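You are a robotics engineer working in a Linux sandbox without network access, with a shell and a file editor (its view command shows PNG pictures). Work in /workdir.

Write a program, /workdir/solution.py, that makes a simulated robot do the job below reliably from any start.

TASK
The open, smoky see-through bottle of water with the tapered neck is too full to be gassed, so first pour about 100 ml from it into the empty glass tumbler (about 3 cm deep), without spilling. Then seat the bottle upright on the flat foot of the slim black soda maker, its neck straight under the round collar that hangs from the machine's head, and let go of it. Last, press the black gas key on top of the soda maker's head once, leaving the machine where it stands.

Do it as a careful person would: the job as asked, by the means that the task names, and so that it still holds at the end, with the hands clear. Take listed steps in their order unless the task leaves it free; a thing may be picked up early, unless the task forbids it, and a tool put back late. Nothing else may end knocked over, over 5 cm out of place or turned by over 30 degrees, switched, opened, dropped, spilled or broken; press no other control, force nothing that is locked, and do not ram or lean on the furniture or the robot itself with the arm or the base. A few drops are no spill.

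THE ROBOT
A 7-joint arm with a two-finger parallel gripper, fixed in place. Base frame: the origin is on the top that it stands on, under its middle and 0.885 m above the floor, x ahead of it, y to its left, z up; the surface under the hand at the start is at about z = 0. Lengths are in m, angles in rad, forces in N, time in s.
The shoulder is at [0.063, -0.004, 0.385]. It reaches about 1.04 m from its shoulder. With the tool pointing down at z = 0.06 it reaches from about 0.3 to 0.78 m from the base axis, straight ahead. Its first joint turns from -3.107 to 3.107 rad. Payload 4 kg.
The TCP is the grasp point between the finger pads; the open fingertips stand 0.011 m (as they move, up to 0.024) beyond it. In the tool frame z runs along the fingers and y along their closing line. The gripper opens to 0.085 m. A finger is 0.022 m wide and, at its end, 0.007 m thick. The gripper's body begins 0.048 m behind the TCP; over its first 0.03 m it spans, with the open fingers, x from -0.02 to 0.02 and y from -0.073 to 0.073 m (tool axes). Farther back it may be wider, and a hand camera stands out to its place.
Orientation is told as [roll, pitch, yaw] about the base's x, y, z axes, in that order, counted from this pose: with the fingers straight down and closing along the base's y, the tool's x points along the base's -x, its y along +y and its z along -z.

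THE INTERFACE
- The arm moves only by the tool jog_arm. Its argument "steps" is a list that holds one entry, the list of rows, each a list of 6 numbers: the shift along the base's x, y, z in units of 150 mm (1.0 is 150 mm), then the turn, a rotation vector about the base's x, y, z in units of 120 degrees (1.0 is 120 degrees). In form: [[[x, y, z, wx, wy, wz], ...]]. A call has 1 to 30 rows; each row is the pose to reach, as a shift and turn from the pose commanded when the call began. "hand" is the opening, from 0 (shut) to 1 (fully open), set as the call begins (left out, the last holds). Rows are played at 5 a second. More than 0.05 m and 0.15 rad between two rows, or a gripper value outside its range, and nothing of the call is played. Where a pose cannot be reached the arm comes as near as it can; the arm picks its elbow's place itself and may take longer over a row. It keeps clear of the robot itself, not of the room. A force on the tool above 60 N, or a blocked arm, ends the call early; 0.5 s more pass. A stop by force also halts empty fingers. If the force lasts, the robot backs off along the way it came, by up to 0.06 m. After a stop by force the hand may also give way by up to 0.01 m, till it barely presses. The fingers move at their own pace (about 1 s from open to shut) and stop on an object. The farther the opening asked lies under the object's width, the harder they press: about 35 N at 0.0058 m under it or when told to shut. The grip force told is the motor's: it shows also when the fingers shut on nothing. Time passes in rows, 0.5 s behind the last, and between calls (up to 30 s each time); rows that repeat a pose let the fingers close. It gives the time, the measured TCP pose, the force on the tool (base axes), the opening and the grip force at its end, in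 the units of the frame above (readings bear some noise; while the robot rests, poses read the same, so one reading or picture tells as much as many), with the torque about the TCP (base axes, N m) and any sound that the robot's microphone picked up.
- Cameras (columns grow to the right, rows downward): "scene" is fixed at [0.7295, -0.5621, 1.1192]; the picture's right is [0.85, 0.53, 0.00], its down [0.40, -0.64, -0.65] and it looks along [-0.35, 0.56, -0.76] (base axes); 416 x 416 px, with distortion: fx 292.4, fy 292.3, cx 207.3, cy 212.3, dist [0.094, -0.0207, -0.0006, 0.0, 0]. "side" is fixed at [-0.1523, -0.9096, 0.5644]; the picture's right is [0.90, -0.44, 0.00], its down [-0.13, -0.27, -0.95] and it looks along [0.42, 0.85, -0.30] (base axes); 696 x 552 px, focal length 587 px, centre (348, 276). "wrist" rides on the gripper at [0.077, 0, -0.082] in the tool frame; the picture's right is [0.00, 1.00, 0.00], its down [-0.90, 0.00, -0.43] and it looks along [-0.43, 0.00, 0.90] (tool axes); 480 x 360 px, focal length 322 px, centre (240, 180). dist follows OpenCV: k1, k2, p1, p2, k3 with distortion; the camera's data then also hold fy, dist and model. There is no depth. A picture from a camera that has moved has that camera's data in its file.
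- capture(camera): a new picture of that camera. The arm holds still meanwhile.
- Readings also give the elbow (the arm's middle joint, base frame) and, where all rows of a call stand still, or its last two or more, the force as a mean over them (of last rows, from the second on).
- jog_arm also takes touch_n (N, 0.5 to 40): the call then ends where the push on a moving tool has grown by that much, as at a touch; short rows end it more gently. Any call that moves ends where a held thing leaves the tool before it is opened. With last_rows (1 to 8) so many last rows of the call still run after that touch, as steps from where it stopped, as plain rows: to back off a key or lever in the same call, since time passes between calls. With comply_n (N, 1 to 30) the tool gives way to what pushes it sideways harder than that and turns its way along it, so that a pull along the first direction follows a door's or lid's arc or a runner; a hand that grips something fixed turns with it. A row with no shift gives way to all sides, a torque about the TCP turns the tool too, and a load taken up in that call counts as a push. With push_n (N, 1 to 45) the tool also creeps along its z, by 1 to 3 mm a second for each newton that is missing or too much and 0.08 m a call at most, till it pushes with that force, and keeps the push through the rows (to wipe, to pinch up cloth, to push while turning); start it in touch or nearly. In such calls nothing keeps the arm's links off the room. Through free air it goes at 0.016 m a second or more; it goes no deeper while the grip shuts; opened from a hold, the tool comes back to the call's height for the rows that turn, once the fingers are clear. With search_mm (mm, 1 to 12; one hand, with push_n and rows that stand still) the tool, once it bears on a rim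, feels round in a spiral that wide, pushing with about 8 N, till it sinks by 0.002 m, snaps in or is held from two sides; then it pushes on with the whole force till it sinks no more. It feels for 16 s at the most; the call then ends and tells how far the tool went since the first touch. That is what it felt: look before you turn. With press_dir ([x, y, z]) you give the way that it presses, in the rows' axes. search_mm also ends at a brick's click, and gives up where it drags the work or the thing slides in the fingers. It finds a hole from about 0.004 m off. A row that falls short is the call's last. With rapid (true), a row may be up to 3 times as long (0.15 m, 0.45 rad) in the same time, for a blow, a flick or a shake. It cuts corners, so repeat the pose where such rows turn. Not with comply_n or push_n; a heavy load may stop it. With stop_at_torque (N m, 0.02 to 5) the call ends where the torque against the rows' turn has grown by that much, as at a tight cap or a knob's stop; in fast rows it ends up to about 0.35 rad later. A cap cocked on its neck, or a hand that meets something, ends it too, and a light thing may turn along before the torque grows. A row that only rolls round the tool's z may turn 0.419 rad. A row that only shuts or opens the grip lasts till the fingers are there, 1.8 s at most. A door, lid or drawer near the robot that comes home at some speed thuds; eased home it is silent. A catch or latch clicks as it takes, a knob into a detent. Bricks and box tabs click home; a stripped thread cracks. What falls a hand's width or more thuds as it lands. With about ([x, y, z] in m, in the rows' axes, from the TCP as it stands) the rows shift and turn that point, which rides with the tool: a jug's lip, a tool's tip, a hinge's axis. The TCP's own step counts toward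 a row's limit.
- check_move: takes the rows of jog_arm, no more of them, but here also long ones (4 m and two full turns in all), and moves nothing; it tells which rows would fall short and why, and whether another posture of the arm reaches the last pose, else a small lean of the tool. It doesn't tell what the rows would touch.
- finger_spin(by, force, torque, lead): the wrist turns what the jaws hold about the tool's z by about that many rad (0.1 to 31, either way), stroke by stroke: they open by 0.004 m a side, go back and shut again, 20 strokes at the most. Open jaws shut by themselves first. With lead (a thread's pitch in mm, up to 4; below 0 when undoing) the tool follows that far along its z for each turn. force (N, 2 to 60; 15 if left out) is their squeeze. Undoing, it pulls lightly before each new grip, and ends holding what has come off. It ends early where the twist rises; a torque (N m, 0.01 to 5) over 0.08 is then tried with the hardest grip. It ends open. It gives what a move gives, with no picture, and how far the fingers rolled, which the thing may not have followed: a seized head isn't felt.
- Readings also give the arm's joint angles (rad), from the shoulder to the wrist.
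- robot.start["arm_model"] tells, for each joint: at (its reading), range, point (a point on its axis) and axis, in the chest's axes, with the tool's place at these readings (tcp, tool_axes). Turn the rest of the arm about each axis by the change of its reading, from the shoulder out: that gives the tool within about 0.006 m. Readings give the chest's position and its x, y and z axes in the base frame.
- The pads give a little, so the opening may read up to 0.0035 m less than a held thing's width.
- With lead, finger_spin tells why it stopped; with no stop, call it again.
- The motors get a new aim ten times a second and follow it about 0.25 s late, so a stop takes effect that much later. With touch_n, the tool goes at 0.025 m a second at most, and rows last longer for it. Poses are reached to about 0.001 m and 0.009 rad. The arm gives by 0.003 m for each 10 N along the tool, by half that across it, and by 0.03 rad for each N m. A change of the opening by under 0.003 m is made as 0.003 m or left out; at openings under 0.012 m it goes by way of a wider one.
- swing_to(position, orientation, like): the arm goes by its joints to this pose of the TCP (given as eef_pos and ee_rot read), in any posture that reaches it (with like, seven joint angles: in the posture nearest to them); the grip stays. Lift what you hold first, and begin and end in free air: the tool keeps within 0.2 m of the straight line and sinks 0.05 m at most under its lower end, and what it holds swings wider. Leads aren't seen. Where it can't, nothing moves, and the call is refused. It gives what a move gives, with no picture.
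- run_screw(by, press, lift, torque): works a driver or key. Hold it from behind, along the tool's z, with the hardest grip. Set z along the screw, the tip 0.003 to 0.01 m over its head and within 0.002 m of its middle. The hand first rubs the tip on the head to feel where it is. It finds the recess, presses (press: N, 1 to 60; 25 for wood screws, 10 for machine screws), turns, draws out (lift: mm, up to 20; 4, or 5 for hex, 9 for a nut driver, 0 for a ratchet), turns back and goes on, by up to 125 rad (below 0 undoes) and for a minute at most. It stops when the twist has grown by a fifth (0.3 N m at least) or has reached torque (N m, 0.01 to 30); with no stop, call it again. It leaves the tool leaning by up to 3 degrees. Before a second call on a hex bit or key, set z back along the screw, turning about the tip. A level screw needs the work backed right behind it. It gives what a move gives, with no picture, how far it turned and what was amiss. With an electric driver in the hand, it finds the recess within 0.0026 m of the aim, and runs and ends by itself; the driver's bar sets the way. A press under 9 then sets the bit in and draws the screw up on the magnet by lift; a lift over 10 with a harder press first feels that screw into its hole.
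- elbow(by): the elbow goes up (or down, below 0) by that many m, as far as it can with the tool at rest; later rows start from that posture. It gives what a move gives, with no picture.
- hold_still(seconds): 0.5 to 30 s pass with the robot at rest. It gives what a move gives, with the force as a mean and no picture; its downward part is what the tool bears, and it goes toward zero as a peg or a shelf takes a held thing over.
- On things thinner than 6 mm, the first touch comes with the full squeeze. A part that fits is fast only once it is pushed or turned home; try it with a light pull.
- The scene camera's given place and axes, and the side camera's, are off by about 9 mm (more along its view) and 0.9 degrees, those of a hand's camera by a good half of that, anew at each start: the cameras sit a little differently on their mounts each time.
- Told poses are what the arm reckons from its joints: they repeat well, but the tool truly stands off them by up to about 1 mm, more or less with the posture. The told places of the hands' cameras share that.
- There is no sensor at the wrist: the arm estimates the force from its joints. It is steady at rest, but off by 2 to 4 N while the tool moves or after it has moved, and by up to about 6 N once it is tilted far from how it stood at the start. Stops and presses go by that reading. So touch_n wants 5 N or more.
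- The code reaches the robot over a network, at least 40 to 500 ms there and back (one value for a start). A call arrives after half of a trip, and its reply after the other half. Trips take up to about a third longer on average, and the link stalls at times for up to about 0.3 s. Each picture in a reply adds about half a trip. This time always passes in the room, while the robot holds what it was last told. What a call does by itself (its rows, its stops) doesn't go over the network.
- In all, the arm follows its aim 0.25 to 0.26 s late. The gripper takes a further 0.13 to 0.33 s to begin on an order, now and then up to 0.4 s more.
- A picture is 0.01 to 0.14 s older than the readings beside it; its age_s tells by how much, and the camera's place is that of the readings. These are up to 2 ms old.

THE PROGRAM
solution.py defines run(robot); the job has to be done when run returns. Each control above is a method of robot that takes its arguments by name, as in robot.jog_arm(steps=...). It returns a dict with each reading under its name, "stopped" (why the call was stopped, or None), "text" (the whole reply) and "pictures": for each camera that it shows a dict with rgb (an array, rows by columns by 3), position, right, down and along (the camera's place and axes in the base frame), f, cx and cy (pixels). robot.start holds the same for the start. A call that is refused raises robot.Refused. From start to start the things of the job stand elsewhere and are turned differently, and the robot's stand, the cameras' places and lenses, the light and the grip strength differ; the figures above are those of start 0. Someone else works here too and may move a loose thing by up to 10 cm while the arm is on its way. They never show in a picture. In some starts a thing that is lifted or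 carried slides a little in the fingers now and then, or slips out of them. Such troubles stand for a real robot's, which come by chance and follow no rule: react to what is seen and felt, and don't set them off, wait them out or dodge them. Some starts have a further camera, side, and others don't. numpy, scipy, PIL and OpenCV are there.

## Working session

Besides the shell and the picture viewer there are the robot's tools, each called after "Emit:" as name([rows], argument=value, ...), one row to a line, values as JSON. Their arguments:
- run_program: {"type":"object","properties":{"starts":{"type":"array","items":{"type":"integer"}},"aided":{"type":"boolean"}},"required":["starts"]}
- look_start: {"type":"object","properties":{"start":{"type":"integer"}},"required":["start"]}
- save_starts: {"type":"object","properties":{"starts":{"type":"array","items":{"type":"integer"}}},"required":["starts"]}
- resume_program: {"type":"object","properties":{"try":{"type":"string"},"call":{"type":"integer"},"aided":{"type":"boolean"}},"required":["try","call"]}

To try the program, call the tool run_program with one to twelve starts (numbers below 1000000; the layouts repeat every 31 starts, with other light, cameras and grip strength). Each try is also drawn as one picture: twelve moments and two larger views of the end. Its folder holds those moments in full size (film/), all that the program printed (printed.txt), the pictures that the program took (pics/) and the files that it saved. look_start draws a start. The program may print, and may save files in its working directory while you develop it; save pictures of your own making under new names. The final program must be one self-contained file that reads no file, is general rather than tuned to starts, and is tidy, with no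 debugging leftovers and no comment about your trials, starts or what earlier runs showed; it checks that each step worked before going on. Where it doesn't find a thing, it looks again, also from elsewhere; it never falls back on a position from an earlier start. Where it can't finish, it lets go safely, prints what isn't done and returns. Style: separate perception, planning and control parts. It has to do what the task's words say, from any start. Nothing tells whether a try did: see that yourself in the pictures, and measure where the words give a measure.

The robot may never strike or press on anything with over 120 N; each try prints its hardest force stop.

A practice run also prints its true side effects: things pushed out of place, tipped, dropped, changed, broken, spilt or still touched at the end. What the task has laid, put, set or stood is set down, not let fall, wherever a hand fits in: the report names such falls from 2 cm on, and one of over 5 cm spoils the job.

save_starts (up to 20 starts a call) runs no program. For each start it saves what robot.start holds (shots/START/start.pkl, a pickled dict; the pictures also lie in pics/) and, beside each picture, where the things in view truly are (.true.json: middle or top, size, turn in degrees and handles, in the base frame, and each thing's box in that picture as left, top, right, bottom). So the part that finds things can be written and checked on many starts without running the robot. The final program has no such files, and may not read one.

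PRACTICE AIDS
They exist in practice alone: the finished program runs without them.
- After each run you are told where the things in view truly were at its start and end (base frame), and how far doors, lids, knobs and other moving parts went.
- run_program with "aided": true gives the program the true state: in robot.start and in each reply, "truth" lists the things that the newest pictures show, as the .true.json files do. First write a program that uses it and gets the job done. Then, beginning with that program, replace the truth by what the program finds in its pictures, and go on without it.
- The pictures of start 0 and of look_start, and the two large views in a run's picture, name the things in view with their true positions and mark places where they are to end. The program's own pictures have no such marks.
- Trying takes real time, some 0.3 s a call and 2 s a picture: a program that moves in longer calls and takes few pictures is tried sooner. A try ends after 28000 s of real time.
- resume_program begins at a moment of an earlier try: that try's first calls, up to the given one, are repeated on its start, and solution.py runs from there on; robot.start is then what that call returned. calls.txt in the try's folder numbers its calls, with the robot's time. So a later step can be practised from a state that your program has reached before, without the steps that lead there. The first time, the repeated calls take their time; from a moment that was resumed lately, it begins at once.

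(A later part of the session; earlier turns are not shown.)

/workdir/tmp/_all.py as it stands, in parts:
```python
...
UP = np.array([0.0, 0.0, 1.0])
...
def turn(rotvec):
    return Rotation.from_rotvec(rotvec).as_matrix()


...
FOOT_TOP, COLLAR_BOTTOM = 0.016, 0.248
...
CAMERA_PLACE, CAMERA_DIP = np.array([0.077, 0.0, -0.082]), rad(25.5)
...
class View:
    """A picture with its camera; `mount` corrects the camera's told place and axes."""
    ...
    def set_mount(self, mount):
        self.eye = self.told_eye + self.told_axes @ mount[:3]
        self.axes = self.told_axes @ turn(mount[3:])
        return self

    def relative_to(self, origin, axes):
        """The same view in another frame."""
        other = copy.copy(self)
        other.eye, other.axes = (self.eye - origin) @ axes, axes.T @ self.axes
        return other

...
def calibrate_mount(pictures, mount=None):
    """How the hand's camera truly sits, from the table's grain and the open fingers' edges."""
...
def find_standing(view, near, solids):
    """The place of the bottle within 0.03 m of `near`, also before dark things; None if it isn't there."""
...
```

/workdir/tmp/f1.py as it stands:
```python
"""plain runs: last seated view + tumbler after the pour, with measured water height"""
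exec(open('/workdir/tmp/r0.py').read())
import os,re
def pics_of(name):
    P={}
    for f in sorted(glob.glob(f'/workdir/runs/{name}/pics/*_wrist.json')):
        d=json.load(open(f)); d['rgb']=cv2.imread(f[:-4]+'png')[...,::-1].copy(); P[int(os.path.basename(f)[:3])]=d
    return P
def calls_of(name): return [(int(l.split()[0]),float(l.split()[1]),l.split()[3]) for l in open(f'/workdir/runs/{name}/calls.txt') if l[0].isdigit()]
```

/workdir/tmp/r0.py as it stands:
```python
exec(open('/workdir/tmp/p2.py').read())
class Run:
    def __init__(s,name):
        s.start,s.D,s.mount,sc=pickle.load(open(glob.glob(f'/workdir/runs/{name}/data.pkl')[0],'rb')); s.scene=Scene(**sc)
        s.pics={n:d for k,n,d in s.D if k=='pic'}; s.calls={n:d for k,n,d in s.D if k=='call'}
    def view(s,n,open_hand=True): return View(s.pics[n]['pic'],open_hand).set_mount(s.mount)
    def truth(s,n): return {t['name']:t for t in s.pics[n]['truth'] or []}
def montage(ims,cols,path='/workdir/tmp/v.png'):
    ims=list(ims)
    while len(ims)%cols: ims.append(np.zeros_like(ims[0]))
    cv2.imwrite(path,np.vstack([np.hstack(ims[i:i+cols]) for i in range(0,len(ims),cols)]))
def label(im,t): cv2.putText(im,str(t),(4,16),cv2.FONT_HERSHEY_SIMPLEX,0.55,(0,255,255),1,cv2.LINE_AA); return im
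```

View /workdir/tmp/v.png

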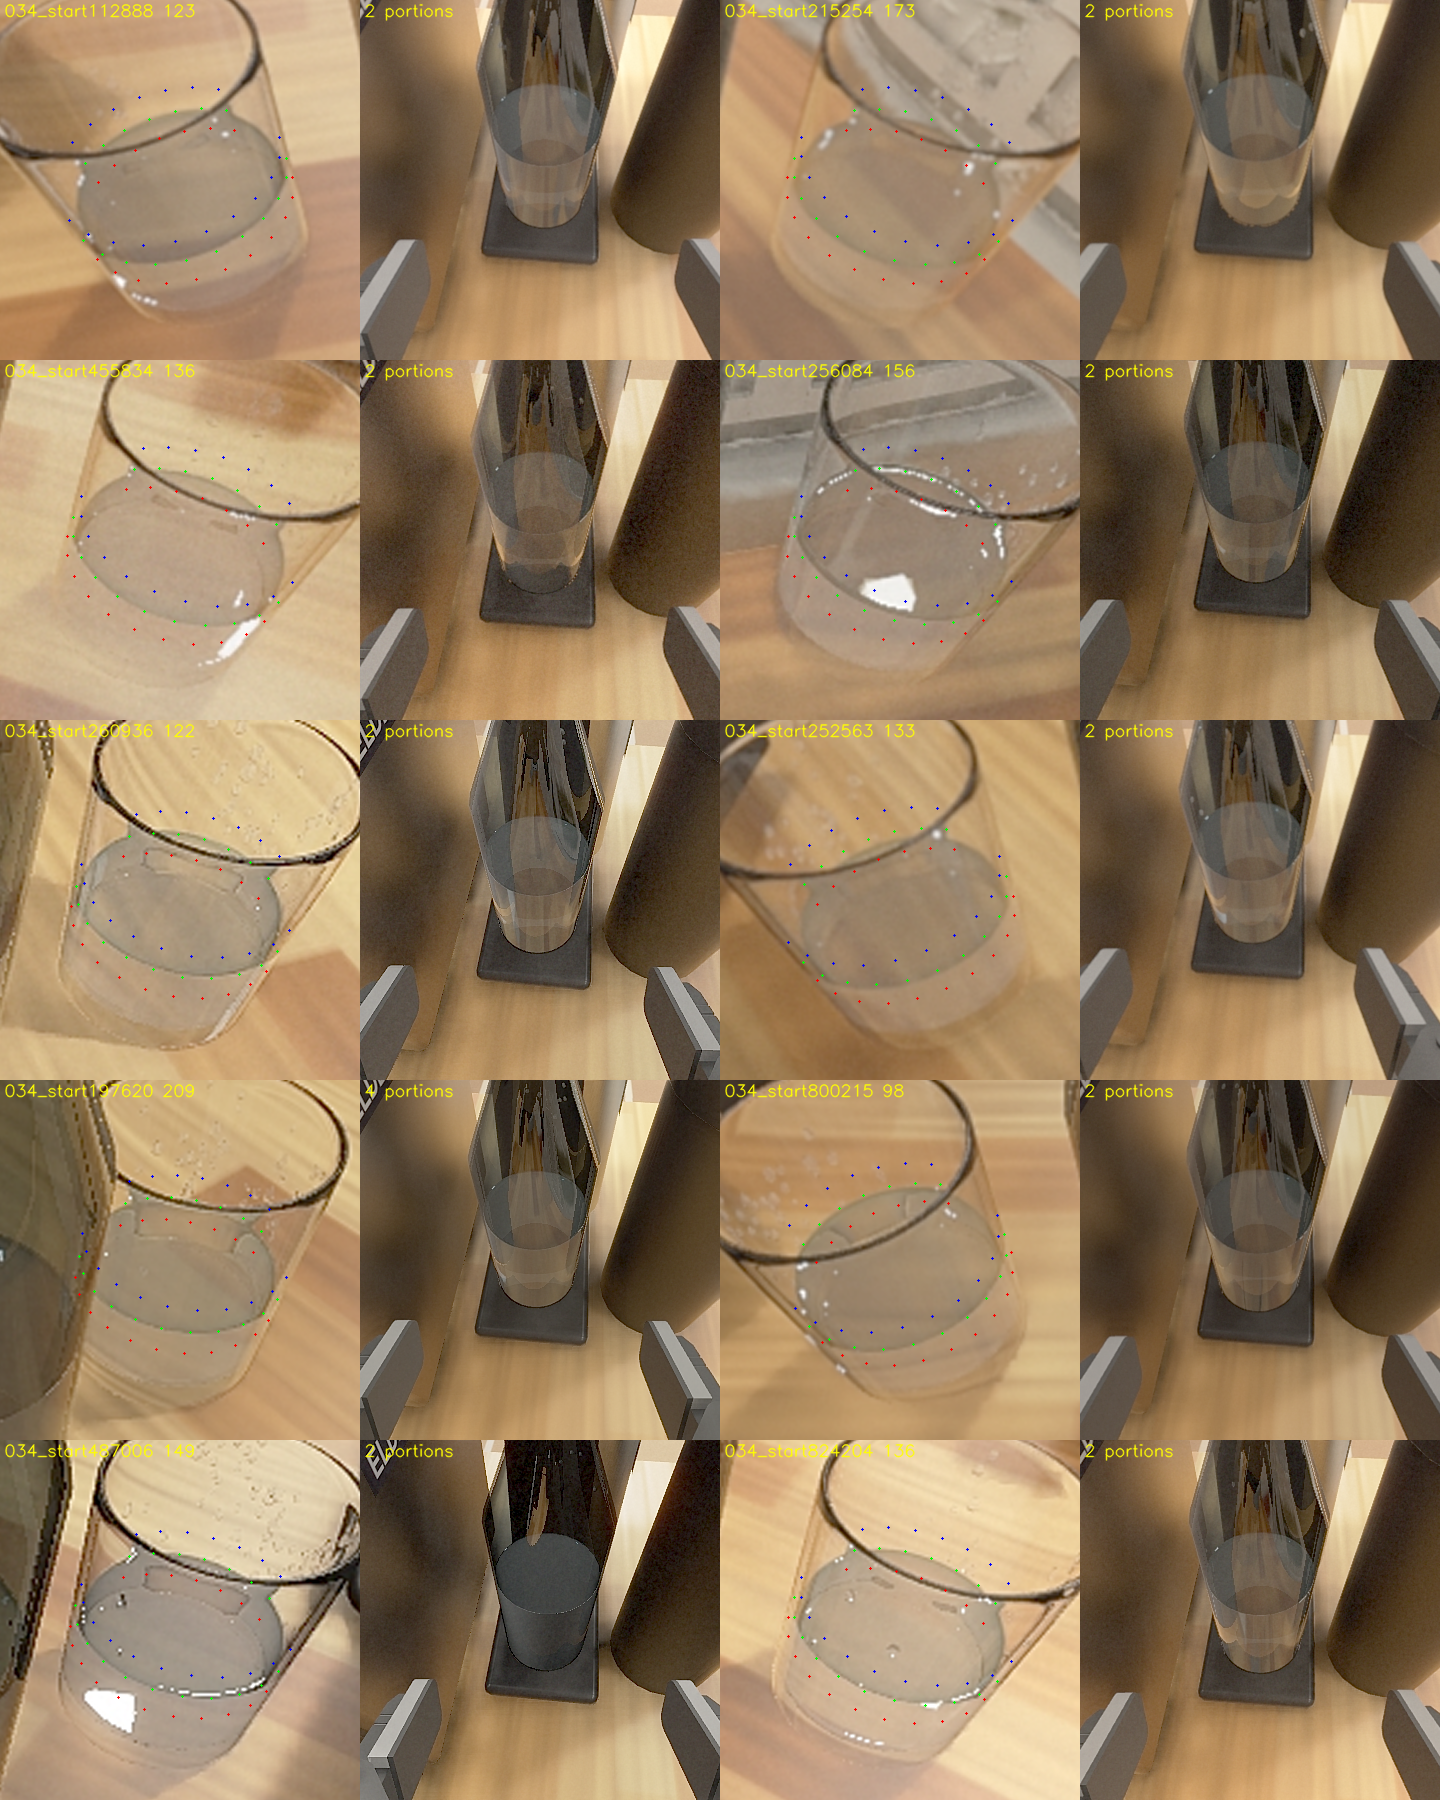

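View /workdir/runs/034_start256084/film.png

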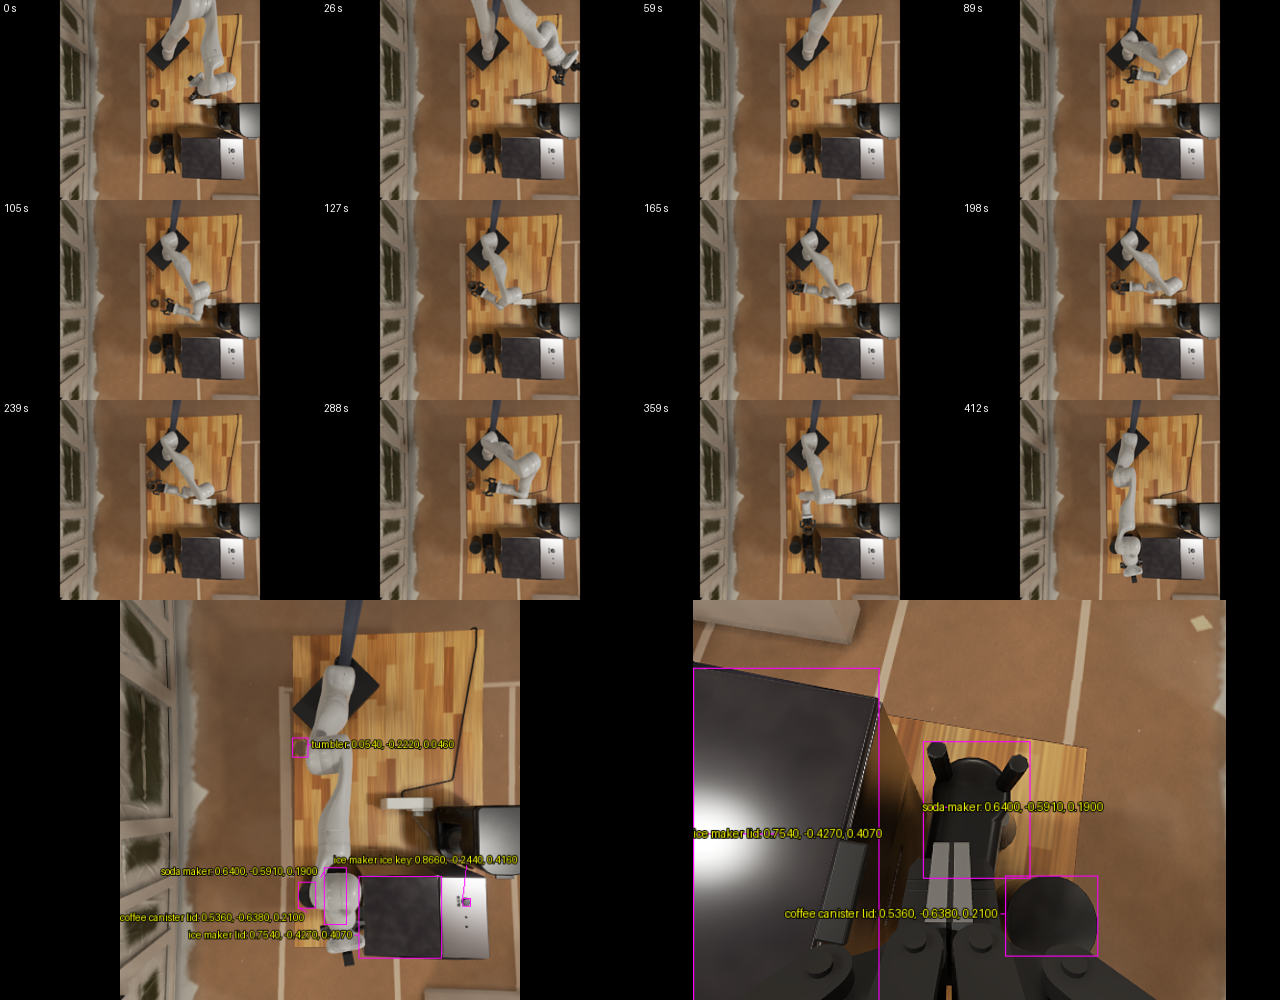

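Emit:
run_program(starts=[662684,803693,662669,271022,284873,299975,219175,537694,944262,708838])

```text
start 662684: the program ran to its end; ended at 320 s after 157 calls; force stops 0; side effects: none; picture: runs/035_start662684/film.png
truly, at the start (base frame, m): soda bottle middle [0.492, 0.441, 0.111], turned 90.0 degrees; tumbler middle [0.007, 0.354, 0.046], turned 125.0 degrees; soda maker stand top [0.556, 0.61, 0.016], turned -45.0 degrees; soda maker gas key middle [0.574, 0.628, 0.34], slid to -0.0 (shut 0.0, open 0.004)
truly, at the end (base frame, m): soda bottle middle [0.558, 0.61, 0.127], turned 36.0 degrees; tumbler middle [0.007, 0.354, 0.046], turned 125.0 degrees; ice maker lid middle [0.427, 0.754, 0.407], turned to -0.0 degrees (shut 0.0, open 100.0); coffee canister lid middle [0.638, 0.536, 0.21], turned 135.0 degrees; soda maker middle [0.591, 0.64, 0.19], turned -45.0 degrees; ice maker ice key middle [0.244, 0.866, 0.416], slid to -0.0 (shut 0.0, open 0.004); coffee canister middle [0.638, 0.536, 0.1], turned 135.0 degrees; ice maker middle [0.371, 0.81, 0.205], turned 45.0 degrees
truly, parts that move: soda maker gas key slides from 0 (shut) to 4 (open) mm: -0 at the start, -0 to 4 on the way, -0 at the end; ice maker lid turns from 0 (shut) to 100 (open) degrees: -0 at the start, -0 to -0 on the way, -0 at the end; ice maker ice key slides from 0 (shut) to 4 (open) mm: -0 at the start, -0 to -0 on the way, -0 at the end; soda maker bottle collar slides from 0 (shut) to 30 (open) mm: 0 at the start, 0 to 0 on the way, 0 at the end

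start 803693: the program ran to its end; ended at 350 s after 171 calls; force stops 0; side effects: none; picture: runs/035_start803693/film.png
truly, at the start (base frame, m): soda bottle middle [0.433, 0.354, 0.111], turned 70.0 degrees; tumbler middle [0.247, 0.175, 0.046], turned -162.0 degrees; soda maker stand top [0.556, 0.54, 0.016], turned -45.0 degrees; soda maker gas key middle [0.574, 0.557, 0.34], slid to -0.0 (shut 0.0, open 0.004)
truly, at the end (base frame, m): soda bottle middle [0.555, 0.541, 0.127], turned 20.0 degrees; tumbler middle [0.247, 0.175, 0.046], turned -162.0 degrees; ice maker lid middle [0.427, 0.684, 0.407], turned to -0.0 degrees (shut 0.0, open 100.0); coffee canister lid middle [0.638, 0.465, 0.21], turned 135.0 degrees; soda maker middle [0.591, 0.569, 0.19], turned -45.0 degrees
truly, parts that move: soda maker gas key slides from 0 (shut) to 4 (open) mm: -0 at the start, -0 to 4 on the way, -0 at the end; ice maker lid turns from 0 (shut) to 100 (open) degrees: -0 at the start, -0 to -0 on the way, -0 at the end; soda maker bottle collar slides from 0 (shut) to 30 (open) mm: 0 at the start, 0 to 0 on the way, 0 at the end; ice maker ice key slides from 0 (shut) to 4 (open) mm: -0 at the start, -0 to -0 on the way, -0 at the end

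start 662669: the program ran to its end; ended at 324 s after 165 calls; force stops 0; side effects: none; picture: runs/035_start662669/film.png
truly, at the start (base frame, m): soda bottle middle [0.447, 0.4, 0.111], turned -68.0 degrees; tumbler middle [0.443, 0.015, 0.046], turned 84.0 degrees; soda maker stand top [0.312, 0.625, 0.016], turned 0.0 degrees; soda maker gas key middle [0.312, 0.65, 0.34], slid to -0.0 (shut 0.0, open 0.004)
truly, at the end (base frame, m): soda bottle middle [0.314, 0.627, 0.127], turned -98.0 degrees; tumbler middle [0.443, 0.015, 0.046], turned 84.0 degrees; soda maker stand top [0.312, 0.625, 0.016], turned 0.0 degrees; soda maker gas key middle [0.312, 0.65, 0.34], slid to -0.0 (shut 0.0, open 0.004); ice maker lid middle [0.118, 0.635, 0.407], turned to -0.0 degrees (shut 0.0, open 100.0); soda maker bottle collar middle [0.312, 0.625, 0.269], slid to 0.0 (shut 0.0, open 0.03); coffee canister lid middle [0.422, 0.63, 0.21], turned -180.0 degrees; soda maker middle [0.316, 0.67, 0.19], turned 0.0 degrees; ice maker ice key middle [-0.09, 0.585, 0.416], slid to -0.0 (shut 0.0, open 0.004)
truly, parts that move: soda maker gas key slides from 0 (shut) to 4 (open) mm: -0 at the start, -0 to 4 on the way, -0 at the end; ice maker lid turns from 0 (shut) to 100 (open) degrees: -0 at the start, -0 to -0 on the way, -0 at the end; ice maker ice key slides from 0 (shut) to 4 (open) mm: -0 at the start, -0 to -0 on the way, -0 at the end; soda maker bottle collar slides from 0 (shut) to 30 (open) mm: 0 at the start, 0 to 0 on the way, 0 at the end

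start 271022: the program ran to its end; ended at 591 s after 275 calls; force stops 0; side effects: none; picture: runs/035_start271022/film.png
truly, at the start (base frame, m): soda bottle middle [0.453, 0.193, 0.111], turned 78.0 degrees; tumbler middle [0.39, 0.047, 0.046], turned 79.0 degrees; soda maker stand top [0.312, 0.625, 0.016], turned 0.0 degrees; soda maker gas key middle [0.312, 0.65, 0.34], slid to -0.0 (shut 0.0, open 0.004); ice maker lid middle [0.119, 0.635, 0.407], turned to -0.0 degrees (shut 0.0, open 100.0); ice maker ice key middle [-0.09, 0.585, 0.416], slid to -0.0 (shut 0.0, open 0.004); coffee machine lid middle [-0.254, 0.392, 0.346], turned to -0.0 degrees (shut 0.0, open 100.0); soda maker bottle collar middle [0.312, 0.625, 0.269], slid to 0.0 (shut 0.0, open 0.03); ice maker middle [0.04, 0.635, 0.205], turned 90.0 degrees; ice maker plug middle [-0.06, 0.297, 0.09], turned 180.0 degrees
truly, at the end (base frame, m): soda bottle middle [0.312, 0.626, 0.127], turned 37.0 degrees; tumbler middle [0.39, 0.047, 0.046], turned 79.0 degrees; ice maker lid middle [0.119, 0.635, 0.407], turned to -0.0 degrees (shut 0.0, open 100.0); soda maker bottle collar middle [0.312, 0.625, 0.269], slid to 0.0 (shut 0.0, open 0.03); coffee canister lid middle [0.422, 0.63, 0.21], turned 180.0 degrees; soda maker middle [0.316, 0.67, 0.19], turned 0.0 degrees; ice maker ice key middle [-0.09, 0.585, 0.416], slid to -0.0 (shut 0.0, open 0.004); coffee canister middle [0.422, 0.63, 0.1], turned 180.0 degrees
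truly, parts that move: soda maker gas key slides from 0 (shut) to 4 (open) mm: -0 at the start, -0 to 4 on the way, -0 at the end; ice maker lid turns from 0 (shut) to 100 (open) degrees: -0 at the start, -0 to -0 on the way, -0 at the end; ice maker ice key slides from 0 (shut) to 4 (open) mm: -0 at the start, -0 to -0 on the way, -0 at the end; coffee machine lid turns from 0 (shut) to 100 (open) degrees: -0 at the start, -0 to -0 on the way, -0 at the end; soda maker bottle collar slides from 0 (shut) to 30 (open) mm: 0 at the start, 0 to 0 on the way, 0 at the end

start 284873: the program ran to its end; ended at 318 s after 142 calls; force stops 0; side effects: none; picture: runs/035_start284873/film.png
truly, at the start (base frame, m): soda bottle middle [0.294, 0.519, 0.111], turned -104.0 degrees; tumbler middle [0.205, 0.187, 0.046], turned 43.0 degrees; soda maker stand top [0.592, 0.646, 0.016], turned -45.0 degrees; soda maker gas key middle [0.61, 0.663, 0.34], slid to -0.0 (shut 0.0, open 0.004)
truly, at the end (base frame, m): soda bottle middle [0.591, 0.646, 0.127], turned 177.0 degrees; tumbler middle [0.205, 0.187, 0.046], turned 43.0 degrees; soda maker stand top [0.592, 0.646, 0.016], turned -45.0 degrees; soda maker gas key middle [0.61, 0.663, 0.34], slid to -0.0 (shut 0.0, open 0.004); ice maker lid middle [0.462, 0.79, 0.407], turned to -0.0 degrees (shut 0.0, open 100.0); soda maker bottle collar middle [0.592, 0.646, 0.269], slid to 0.0 (shut 0.0, open 0.03); coffee canister lid middle [0.673, 0.571, 0.21], turned 135.0 degrees; soda maker middle [0.626, 0.675, 0.19], turned -45.0 degrees; ice maker ice key middle [0.279, 0.902, 0.416], slid to -0.0 (shut 0.0, open 0.004)
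truly, parts that move: soda maker gas key slides from 0 (shut) to 4 (open) mm: -0 at the start, -0 to 4 on the way, -0 at the end; ice maker lid turns from 0 (shut) to 100 (open) degrees: -0 at the start, -0 to -0 on the way, -0 at the end; soda maker bottle collar slides from 0 (shut) to 30 (open) mm: 0 at the start, 0 to 0 on the way, 0 at the end; ice maker ice key slides from 0 (shut) to 4 (open) mm: -0 at the start, -0 to -0 on the way, -0 at the end

start 299975: the program ran to its end; ended at 433 s after 220 calls; force stops 0; side effects: none; picture: runs/035_start299975/film.png
truly, at the start (base frame, m): soda bottle middle [0.509, 0.196, 0.111], turned -172.0 degrees; tumbler middle [0.35, -0.006, 0.046], turned 123.0 degrees; soda maker stand top [0.412, 0.625, 0.016], turned 0.0 degrees; soda maker gas key middle [0.412, 0.65, 0.34], slid to -0.0 (shut 0.0, open 0.004); ice maker lid middle [0.219, 0.635, 0.407], turned to -0.0 degrees (shut 0.0, open 100.0); ice maker ice key middle [0.01, 0.585, 0.416], slid to -0.0 (shut 0.0, open 0.004); coffee machine lid middle [-0.154, 0.392, 0.346], turned to -0.0 degrees (shut 0.0, open 100.0)
truly, at the end (base frame, m): soda bottle middle [0.41, 0.624, 0.127], turned 178.0 degrees; tumbler middle [0.35, -0.006, 0.046], turned 123.0 degrees; ice maker lid middle [0.219, 0.635, 0.407], turned to -0.0 degrees (shut 0.0, open 100.0); coffee canister lid middle [0.522, 0.63, 0.21], turned 180.0 degrees; soda maker middle [0.416, 0.67, 0.19], turned 0.0 degrees; coffee canister middle [0.522, 0.63, 0.1], turned 180.0 degrees; ice maker ice key middle [0.01, 0.585, 0.416], slid to -0.0 (shut 0.0, open 0.004); ice maker middle [0.14, 0.635, 0.205], turned 90.0 degrees
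truly, parts that move: soda maker gas key slides from 0 (shut) to 4 (open) mm: -0 at the start, -0 to 4 on the way, -0 at the end; ice maker lid turns from 0 (shut) to 100 (open) degrees: -0 at the start, -0 to -0 on the way, -0 at the end; ice maker ice key slides from 0 (shut) to 4 (open) mm: -0 at the start, -0 to -0 on the way, -0 at the end; coffee machine lid turns from 0 (shut) to 100 (open) degrees: -0 at the start, -0 to -0 on the way, -0 at the end; soda maker bottle collar slides from 0 (shut) to 30 (open) mm: 0 at the start, 0 to 0 on the way, 0 at the end

start 219175: the program ran to its end; ended at 340 s after 152 calls; force stops 0; side effects: none; picture: runs/035_start219175/film.png
truly, at the start (base frame, m): soda bottle middle [0.516, -0.02, 0.111], turned -29.0 degrees; tumbler middle [0.272, 0.287, 0.046], turned -51.0 degrees; soda maker stand top [0.775, 0.038, 0.016], turned -90.0 degrees; soda maker gas key middle [0.8, 0.038, 0.34], slid to -0.0 (shut 0.0, open 0.004)
truly, at the end (base frame, m): tumbler middle [0.272, 0.287, 0.046], turned -51.0 degrees; ice maker lid middle [0.785, 0.232, 0.407], turned to -0.0 degrees (shut 0.0, open 100.0); coffee canister lid middle [0.78, -0.072, 0.21], turned 90.0 degrees; soda maker middle [0.82, 0.035, 0.19], turned -90.0 degrees; ice maker ice key middle [0.735, 0.44, 0.416], slid to -0.0 (shut 0.0, open 0.004)
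truly, parts that move: soda maker gas key slides from 0 (shut) to 4 (open) mm: -0 at the start, -0 to 4 on the way, -0 at the end; coffee machine lid turns from 0 (shut) to 100 (open) degrees: -0 at the start, -0 to -0 on the way, -0 at the end; ice maker ice key slides from 0 (shut) to 4 (open) mm: -0 at the start, -0 to -0 on the way, -0 at the end; ice maker lid turns from 0 (shut) to 100 (open) degrees: -0 at the start, -0 to -0 on the way, -0 at the end; soda maker bottle collar slides from 0 (shut) to 30 (open) mm: 0 at the start, 0 to 0 on the way, 0 at the end

start 537694: the program ran to its end; ended at 433 s after 209 calls; force stops 0; side effects: none; picture: runs/035_start537694/film.png
truly, at the start (base frame, m): soda bottle middle [0.381, -0.046, 0.111], turned 96.0 degrees; tumbler middle [0.341, -0.321, 0.046], turned 114.0 degrees; soda maker stand top [0.733, 0.151, 0.016], turned -45.0 degrees; soda maker gas key middle [0.751, 0.168, 0.34], slid to -0.0 (shut 0.0, open 0.004); ice maker lid middle [0.603, 0.295, 0.407], turned to -0.0 degrees (shut 0.0, open 100.0); ice maker ice key middle [0.421, 0.407, 0.416], slid to -0.0 (shut 0.0, open 0.004); soda maker bottle collar middle [0.733, 0.151, 0.269], slid to 0.0 (shut 0.0, open 0.03)
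truly, at the end (base frame, m): soda bottle middle [0.734, 0.153, 0.127], turned 85.0 degrees; tumbler middle [0.341, -0.321, 0.046], turned 114.0 degrees; soda maker gas key middle [0.751, 0.168, 0.34], slid to -0.0 (shut 0.0, open 0.004); ice maker lid middle [0.603, 0.295, 0.407], turned to -0.0 degrees (shut 0.0, open 100.0); soda maker bottle collar middle [0.733, 0.151, 0.269], slid to 0.0 (shut 0.0, open 0.03); coffee canister lid middle [0.815, 0.076, 0.21], turned 135.0 degrees; soda maker middle [0.768, 0.18, 0.19], turned -45.0 degrees; ice maker ice key middle [0.421, 0.407, 0.416], slid to -0.0 (shut 0.0, open 0.004)
truly, parts that move: soda maker gas key slides from 0 (shut) to 4 (open) mm: -0 at the start, -0 to 4 on the way, -0 at the end; ice maker lid turns from 0 (shut) to 100 (open) degrees: -0 at the start, -0 to -0 on the way, -0 at the end; ice maker ice key slides from 0 (shut) to 4 (open) mm: -0 at the start, -0 to -0 on the way, -0 at the end; soda maker bottle collar slides from 0 (shut) to 30 (open) mm: 0 at the start, 0 to 0 on the way, 0 at the end; coffee machine lid turns from 0 (shut) to 100 (open) degrees: -0 at the start, -0 to -0 on the way, -0 at the end

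start 944262: the program ran to its end; ended at 379 s after 186 calls; force stops 0; side effects: none; picture: runs/035_start944262/film.png
truly, at the start (base frame, m): soda bottle middle [0.229, 0.429, 0.111], turned 1.0 degrees; tumbler middle [0.36, -0.029, 0.046], turned -174.0 degrees; soda maker stand top [0.312, 0.625, 0.016], turned 0.0 degrees; soda maker gas key middle [0.312, 0.65, 0.34], slid to -0.0 (shut 0.0, open 0.004); ice maker ice key middle [-0.09, 0.585, 0.416], slid to -0.0 (shut 0.0, open 0.004); coffee machine lid middle [-0.254, 0.392, 0.346], turned to -0.0 degrees (shut 0.0, open 100.0); ice maker lid middle [0.118, 0.635, 0.407], turned to -0.0 degrees (shut 0.0, open 100.0); coffee machine middle [-0.255, 0.398, 0.167], turned -180.0 degrees; ice maker plug middle [-0.06, 0.297, 0.09], turned 180.0 degrees; ice maker middle [0.04, 0.635, 0.205], turned 90.0 degrees
truly, at the end (base frame, m): soda bottle middle [0.311, 0.625, 0.127], turned -14.0 degrees; tumbler middle [0.36, -0.029, 0.046], turned -174.0 degrees; soda maker gas key middle [0.312, 0.65, 0.34], slid to -0.0 (shut 0.0, open 0.004); ice maker lid middle [0.118, 0.635, 0.407], turned to -0.0 degrees (shut 0.0, open 100.0); soda maker bottle collar middle [0.312, 0.625, 0.269], slid to 0.0 (shut 0.0, open 0.03); coffee canister lid middle [0.422, 0.63, 0.21], turned -180.0 degrees; soda maker middle [0.316, 0.67, 0.19], turned 0.0 degrees; ice maker ice key middle [-0.09, 0.585, 0.416], slid to -0.0 (shut 0.0, open 0.004)
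truly, parts that move: soda maker gas key slides from 0 (shut) to 4 (open) mm: -0 at the start, -0 to 4 on the way, -0 at the end; ice maker ice key slides from 0 (shut) to 4 (open) mm: -0 at the start, -0 to -0 on the way, -0 at the end; coffee machine lid turns from 0 (shut) to 100 (open) degrees: -0 at the start, -0 to -0 on the way, -0 at the end; ice maker lid turns from 0 (shut) to 100 (open) degrees: -0 at the start, -0 to -0 on the way, -0 at the end; soda maker bottle collar slides from 0 (shut) to 30 (open) mm: 0 at the start, 0 to 0 on the way, 0 at the end

start 708838: the program ran to its end; ended at 366 s after 161 calls; force stops 0; side effects: none; picture: runs/035_start708838/film.png
truly, at the start (base frame, m): soda bottle middle [0.602, -0.158, 0.111], turned 33.0 degrees; tumbler middle [0.191, -0.171, 0.046], turned -128.0 degrees; soda maker stand top [0.775, -0.062, 0.016], turned -90.0 degrees; soda maker gas key middle [0.8, -0.062, 0.34], slid to -0.0 (shut 0.0, open 0.004)
truly, at the end (base frame, m): tumbler middle [0.191, -0.171, 0.046], turned -128.0 degrees; ice maker lid middle [0.785, 0.132, 0.407], turned to -0.0 degrees (shut 0.0, open 100.0); coffee canister lid middle [0.78, -0.172, 0.21], turned 90.0 degrees; soda maker middle [0.82, -0.066, 0.19], turned -90.0 degrees; ice maker middle [0.785, 0.21, 0.205], turned 0.0 degrees
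truly, parts that move: soda maker gas key slides from 0 (shut) to 4 (open) mm: -0 at the start, -0 to 4 on the way, -0 at the end; coffee machine lid turns from 0 (shut) to 100 (open) degrees: -0 at the start, -0 to -0 on the way, -0 at the end; ice maker lid turns from 0 (shut) to 100 (open) degrees: -0 at the start, -0 to -0 on the way, -0 at the end; ice maker ice key slides from 0 (shut) to 4 (open) mm: -0 at the start, -0 to -0 on the way, -0 at the end; soda maker bottle collar slides from 0 (shut) to 30 (open) mm: 0 at the start, 0 to 0 on the way, 0 at the end
```

```bash
cd /workdir && python tmp/f5.py 035_start662684:.556,.61 035_start803693:.556,.54 035_start662669:.312,.625 035_start271022:.312,.625 035_start284873:.592,.646 035_start299975:.412,.625 035_start219175:.775,.038 035_start537694:.733,.151 035_start944262:.312,.625 035_start708838:.775,-.062 ; python tmp/f3.py 035_start662684:.007,.354 035_start803693:.247,.175 035_start662669:.443,.015 035_start271022:.39,.047 035_start284873:.205,.187 035_start299975:.35,-.006 035_start219175:.272,.287 035_start537694:.341,-.321 035_start944262:.36,-.029 035_start708838:.191,-.171; python tmp/f4.py $(cd runs; ls -d 035_*)
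cat > tmp/f6.py <<'EOF'
"""plain runs NAME:x,y (true maker stand): seated bottle's offset from the stand, from the program's last pictures"""
exec(open('/workdir/tmp/f1.py').read())
CAM=turn([0.0,-CAMERA_DIP,0.0])@turn([0.0,0.0,np.pi/2])
for arg in sys.argv[1:]:
    name,xy=arg.split(':'); seat=np.array(eval(xy)); P=pics_of(name); C=calls_of(name); caps=[n for n,t,k in C if k=='capture']; ids=[n for n in P if n][:len(caps)]
    mount=calibrate_mount([P[n] for n in ids[:6]]); out=[]
    for n in ids[-2:]:
        v=View(P[n]).set_mount(mount).relative_to(FOOT_TOP*UP,np.eye(3)); p=find_standing(v,seat,[])
        out.append(None if p is None else np.round((p-seat)*1000,1).tolist())
    print(name,out)
EOF
python tmp/f6.py 034_start256084:.61,-.556 035_start219175:.775,.038 035_start708838:.775,-.062 035_start944262:.312,.625 035_start537694:.733,.151
```

```text
035_start662684 poured 105 ml S118.3 S118.7 h117.5 h116.8 POUR h99.6 h99.6 h100.0 POUR S91.1 S92.7 F92.8 F92.5
035_start803693 poured 104 ml S117.3 S117.3 S117.4 h117.2 h116.7 h117.2 POUR S100.2 h99.7 h99.5 POUR h94.5 h94.3 h94.5 POUR h90.4 h90.3 S91.0 S90.5 F92.7 F92.6
035_start662669 poured 103 ml S117.1 S117.0 h117.3 h116.8 POUR h99.7 h99.7 h99.4 POUR h89.6 h89.6 S90.5 S91.1 F92.4 F93.0
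035_start271022 poured 97 ml S118.7 h116.7 h116.4 h116.3 POUR h103.6 S107.0 h104.5 POUR h101.0 S104.6 S104.8 S104.3 S104.5 h101.9 h102.6 POUR h99.9 S102.5 S102.7 h101.1 h101.0 h101.1 POUR h92.3 h92.0 S94.3 S94.2 F95.6 F96.2
035_start284873 poured 104 ml S117.6 S118.2 h116.9 h117.1 h116.7 POUR h102.4 h102.9 h103.0 POUR h90.8 h90.6 S92.0 S92.0 F92.9 F92.7
035_start299975 poured 106 ml S118.4 S118.6 S118.3 S119.0 h117.0 h117.0 h116.7 POUR h103.0 h102.3 h102.5 POUR S104.2 h102.7 h103.2 h103.0 POUR h95.1 h95.0 h95.0 POUR h89.8 h90.6 S92.1 S92.6
035_start219175 poured 98 ml S117.1 S118.4 S117.7 h117.0 h117.2 h116.8 POUR h99.0 h98.4 h98.2 POUR h93.3 h92.8 S93.6 S93.0 F93.7 F95.6
035_start537694 poured 99 ml S118.7 S118.2 h116.7 h116.8 h116.7 POUR h102.3 h101.9 h102.3 POUR h98.0 h97.7 h97.5 POUR h96.9 S99.6 h99.0 h98.8 POUR h92.9 h92.8 S93.9 S94.0 F94.2 F94.5
035_start944262 poured 102 ml S117.9 S118.9 S118.5 h116.4 POUR h97.2 h96.5 h96.6 POUR h91.0 h91.0 S93.3 S93.0 F93.8 F94.1
035_start708838 poured 93 ml S117.0 S116.9 S117.3 h116.2 h116.9 h116.2 POUR h98.8 h99.1 h98.8 POUR h92.9 h92.5 S93.7 S92.8 F94.8 F94.9
035_start662684 portions 2 ''
035_start803693 portions 3 ''
035_start662669 portions 2 ''
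035_start271022 portions 4 ''
035_start284873 portions 2 ''
035_start299975 portions 4 ''
035_start219175 portions 2 ''
035_start537694 portions 4 ''
035_start944262 portions 2 ''
035_start708838 portions 2 ''
035_start219175 . . . . . . . . | . . . . . . . . . . . . . . . | . . . . . . . . . . . . |
035_start271022 . . . . 51t:-3/-0 . . 64:-6/-4 66:-6/-5 69:-5/-4 70:-6/-4 | . . . . 91t:-4/-4 92t:-4/-4 102t:-3/0 106:-3/-4 108:-3/-4 109:-3/-3 | 122:-17/-2 124:-16/-2 127:-16/-1 129:-16/-2 131:-17/-3 134:-16/-1 | . . 164:-6/-4 166:-6/-4 169:-6/-4 170:-6/-2 | 182:-15/-1 184:-15/-2 187:-15/-1 188:-14/-2 189:-15/-2 191t:-17/-3 192t:-17/-3 200t:-17/-3 203:-17/-6 206:-17/-4 207:-17/-4 | . 221:-18/-1 | . . . . . . . . . | . . . . . . . . . . 291:-3/-1 . . . . . . |
035_start284873 . . . . . . | . . . . . . . . . . . . . . . | . . . . . . . . . . . . . . |
035_start299975 . 39:-16/0 | . . . . . . 66:-5/-4 68:-6/-3 | . . . . . . . . . . 118t:-3/-1 . 127t:-7/-8 | . . . . . . . . . . . . . . . | . . . . . . . . . . . . . . . . . . . . . |
Still running in the background as job /tmp/bash_jobs.1000/a1948a663ca3 (pid 14850).
```

View /workdir/tmp/v.png

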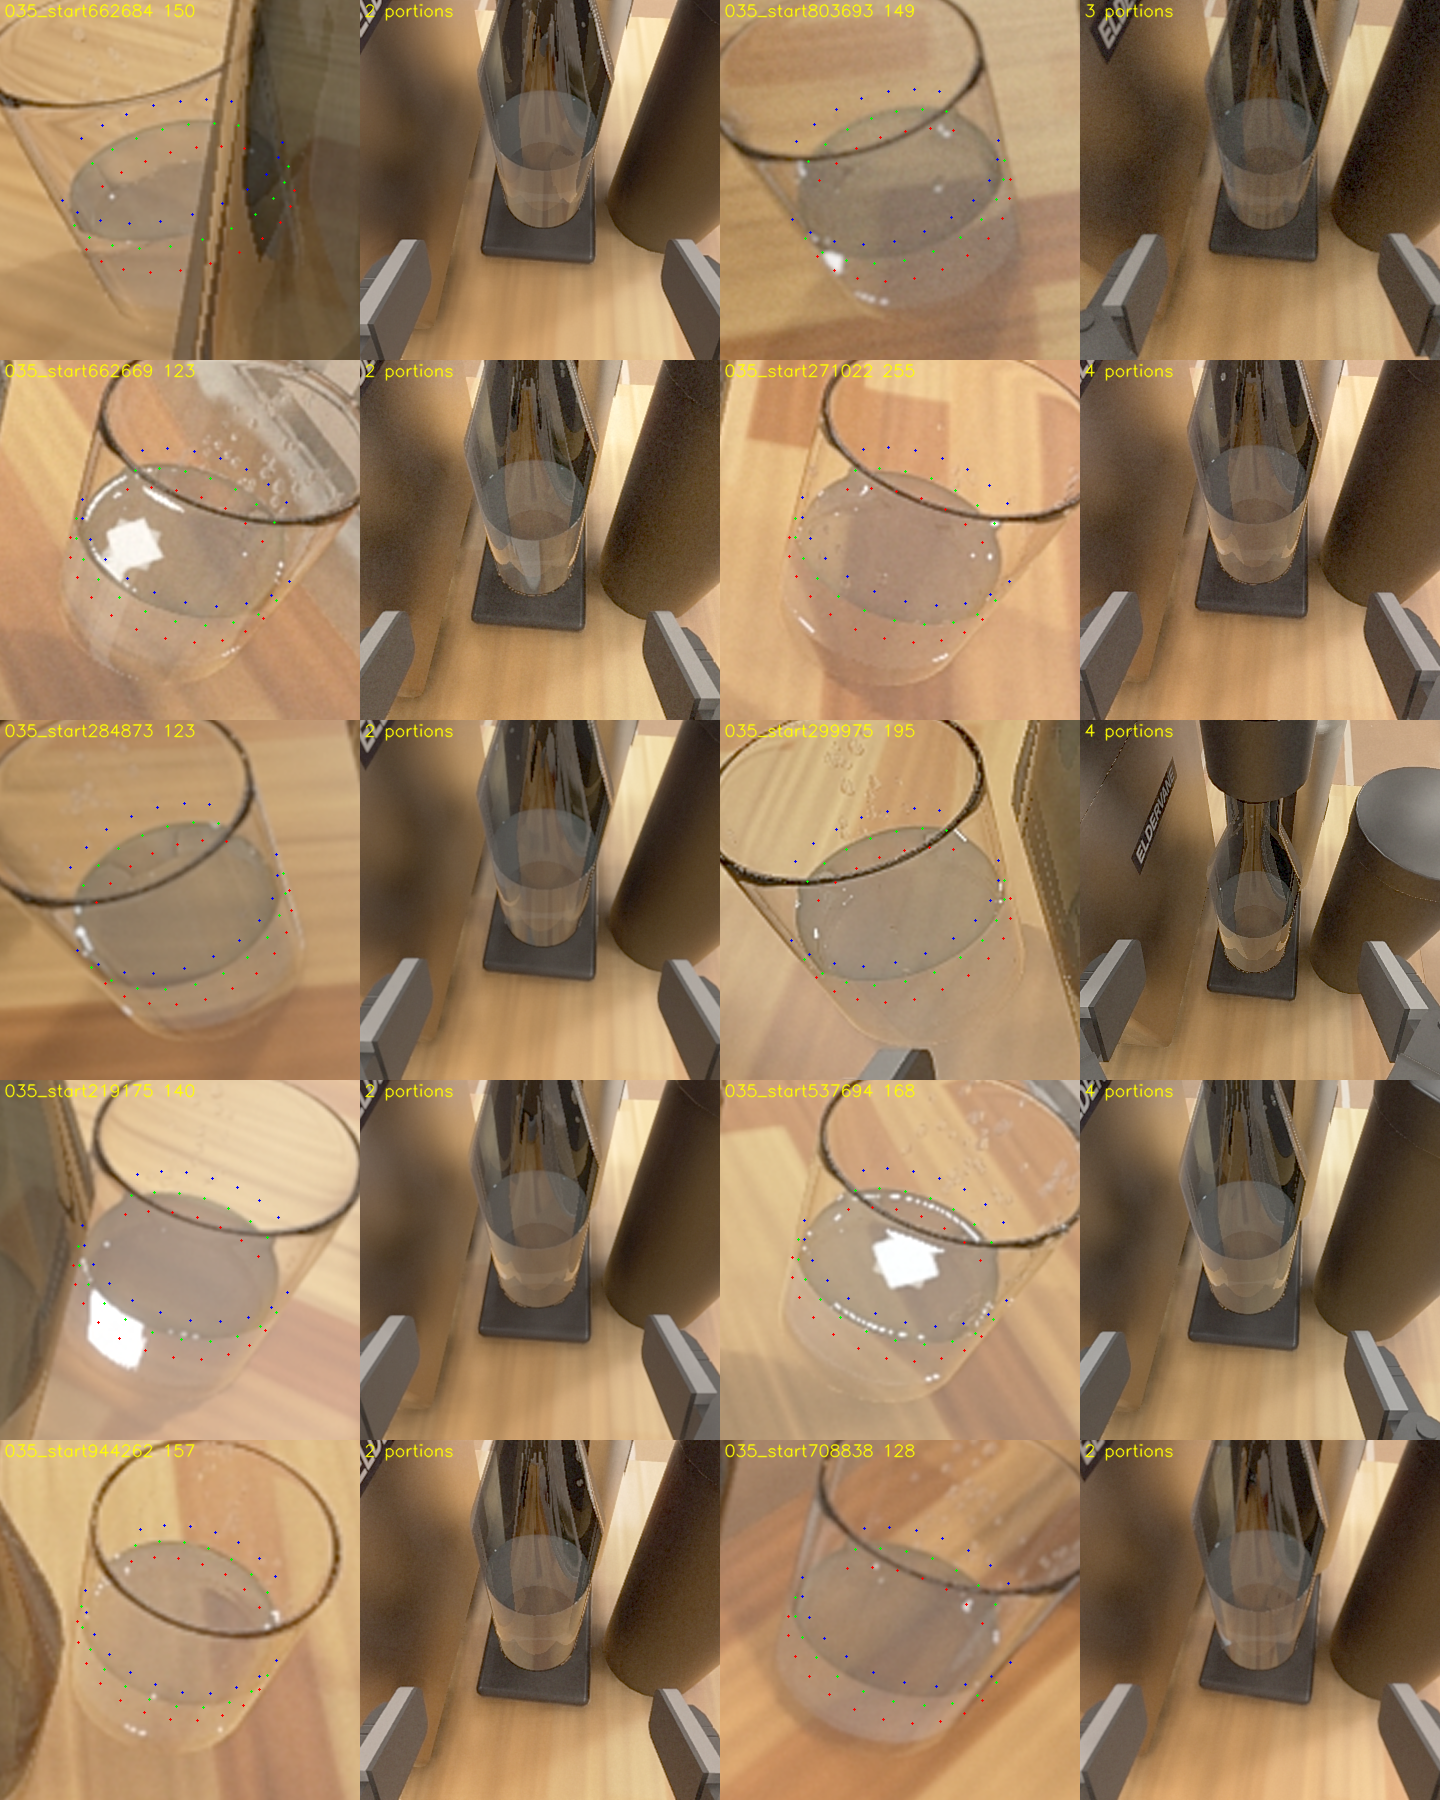

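```bash
cd /workdir && tail -n 11 /tmp/bash_jobs.1000/a1948a663ca3/stdout; cat /tmp/bash_jobs.1000/a1948a663ca3/stderr; md5sum solution.py runs/033_start403521/solution.py runs/035_start708838/solution.py; grep -nE "truth|open\(|np\.load|pickle|imwrite|start [0-9]|trial" solution.py; grep -n "^import\|^from\|^# " solution.py | head -40
```

```text
035_start537694 . . . . . . . | . . . . . . . . 91:-2/-4 . 95t:-3/-2 96t:-3/-2 106t:-3/-2 109:-4/-3 110:-4/-3 112:-4/-4 . . . 127:-4/-4 129:-4/-4 130:-4/-4 | . . . . . . . . . | . . . . . . . . . . . 213:-3/-3 . . . . . . . . |
035_start662669 . . . . . . . . . | . . . . . . . . . . . . . . . . | . . . . . . . . . . . . . . . . . . . |
035_start662684 . . . . . . . | . . . . . . . . . . . . 109t:-1/-7 112:-1/-7 114:-1/-6 115:-1/-7 | . . . . . . . . . . . . . |
035_start708838 . . . . . . | . . . . . . . . . . . . . . . . | . . . . . . . . . . . . . . . |
035_start803693 . . . | . . . . . . . . . | . . . . . . . . . . . . . . . | . . . . . . . . . . . . . |
035_start944262 . . . . . . . . . . . . . | . . . . . | . . . . . . . . . . . . . . . | . . . . . . . . . . . . . . . . . . . |
034_start256084 [[0.6, 0.0], [1.0, -0.2]]
035_start219175 [[3.4, 1.1], [1.8, 1.2]]
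035_start708838 [[-5.5, 9.3], [-5.7, 9.4]]
035_start944262 [[-1.1, 0.5], [-1.1, 0.2]]
035_start537694 [[0.7, 2.3], [0.6, 2.0]]
a21d285385cfb1c33e5006846076c556  solution.py
a21d285385cfb1c33e5006846076c556  runs/033_start403521/solution.py
a21d285385cfb1c33e5006846076c556  runs/035_start708838/solution.py
8:import contextlib
9:import copy
10:import itertools
11:import warnings
12:from dataclasses import astuple, dataclass, field, replace
14:import cv2
15:import numpy as np
16:from scipy import ndimage
17:from scipy.optimize import brentq, least_squares
18:from scipy.spatial.transform import Rotation, Slerp
68:# ---------------------------------------------------------------------------
69:# Shapes
70:# ---------------------------------------------------------------------------
79:# The soda maker's frame: origin on the table under the collar, x into the machine.
166:# Balls that cover the arm, as (share of the link's length, radius).
192:# ---------------------------------------------------------------------------
193:# Perception
194:# ---------------------------------------------------------------------------
301:# Outlines. Each takes poses (n, 2 or 3) and the camera's place, and gives points
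302:# (n, m, 3), their outward normals and which of them are on the outline from there.
420:# The hand camera's mount.
496:# The bottle close up: its see-through wall shows as a faint, sharp edge against anything,
497:# and its water as bluer than what lies around it.
499:# The weights of the cues on parts of an outline. Columns: an edge on the outline, an edge that
500:# crosses it, one just outside and one just inside of it, its inner side darker, its inner side bluer.
679:# Finding the things anywhere on the table.
681:# Level patches of the drinks station, as (height, x span, y span, weight): dark tops weigh
682:# more than zero, and the free room about them, through which the table or floor shows, less.
792:# ---------------------------------------------------------------------------
793:# Planning
794:# ---------------------------------------------------------------------------
1038:# Handling the bottle. A place is (x, y, height of its base, azimuth of the hand).
1254:# Pouring.
1298:# Seating the bottle and pressing the key.
1325:# ---------------------------------------------------------------------------
1326:# Control: single motions
1327:# ---------------------------------------------------------------------------
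1405:# ---------------------------------------------------------------------------
1406:# Control: looking
1407:# ---------------------------------------------------------------------------
```

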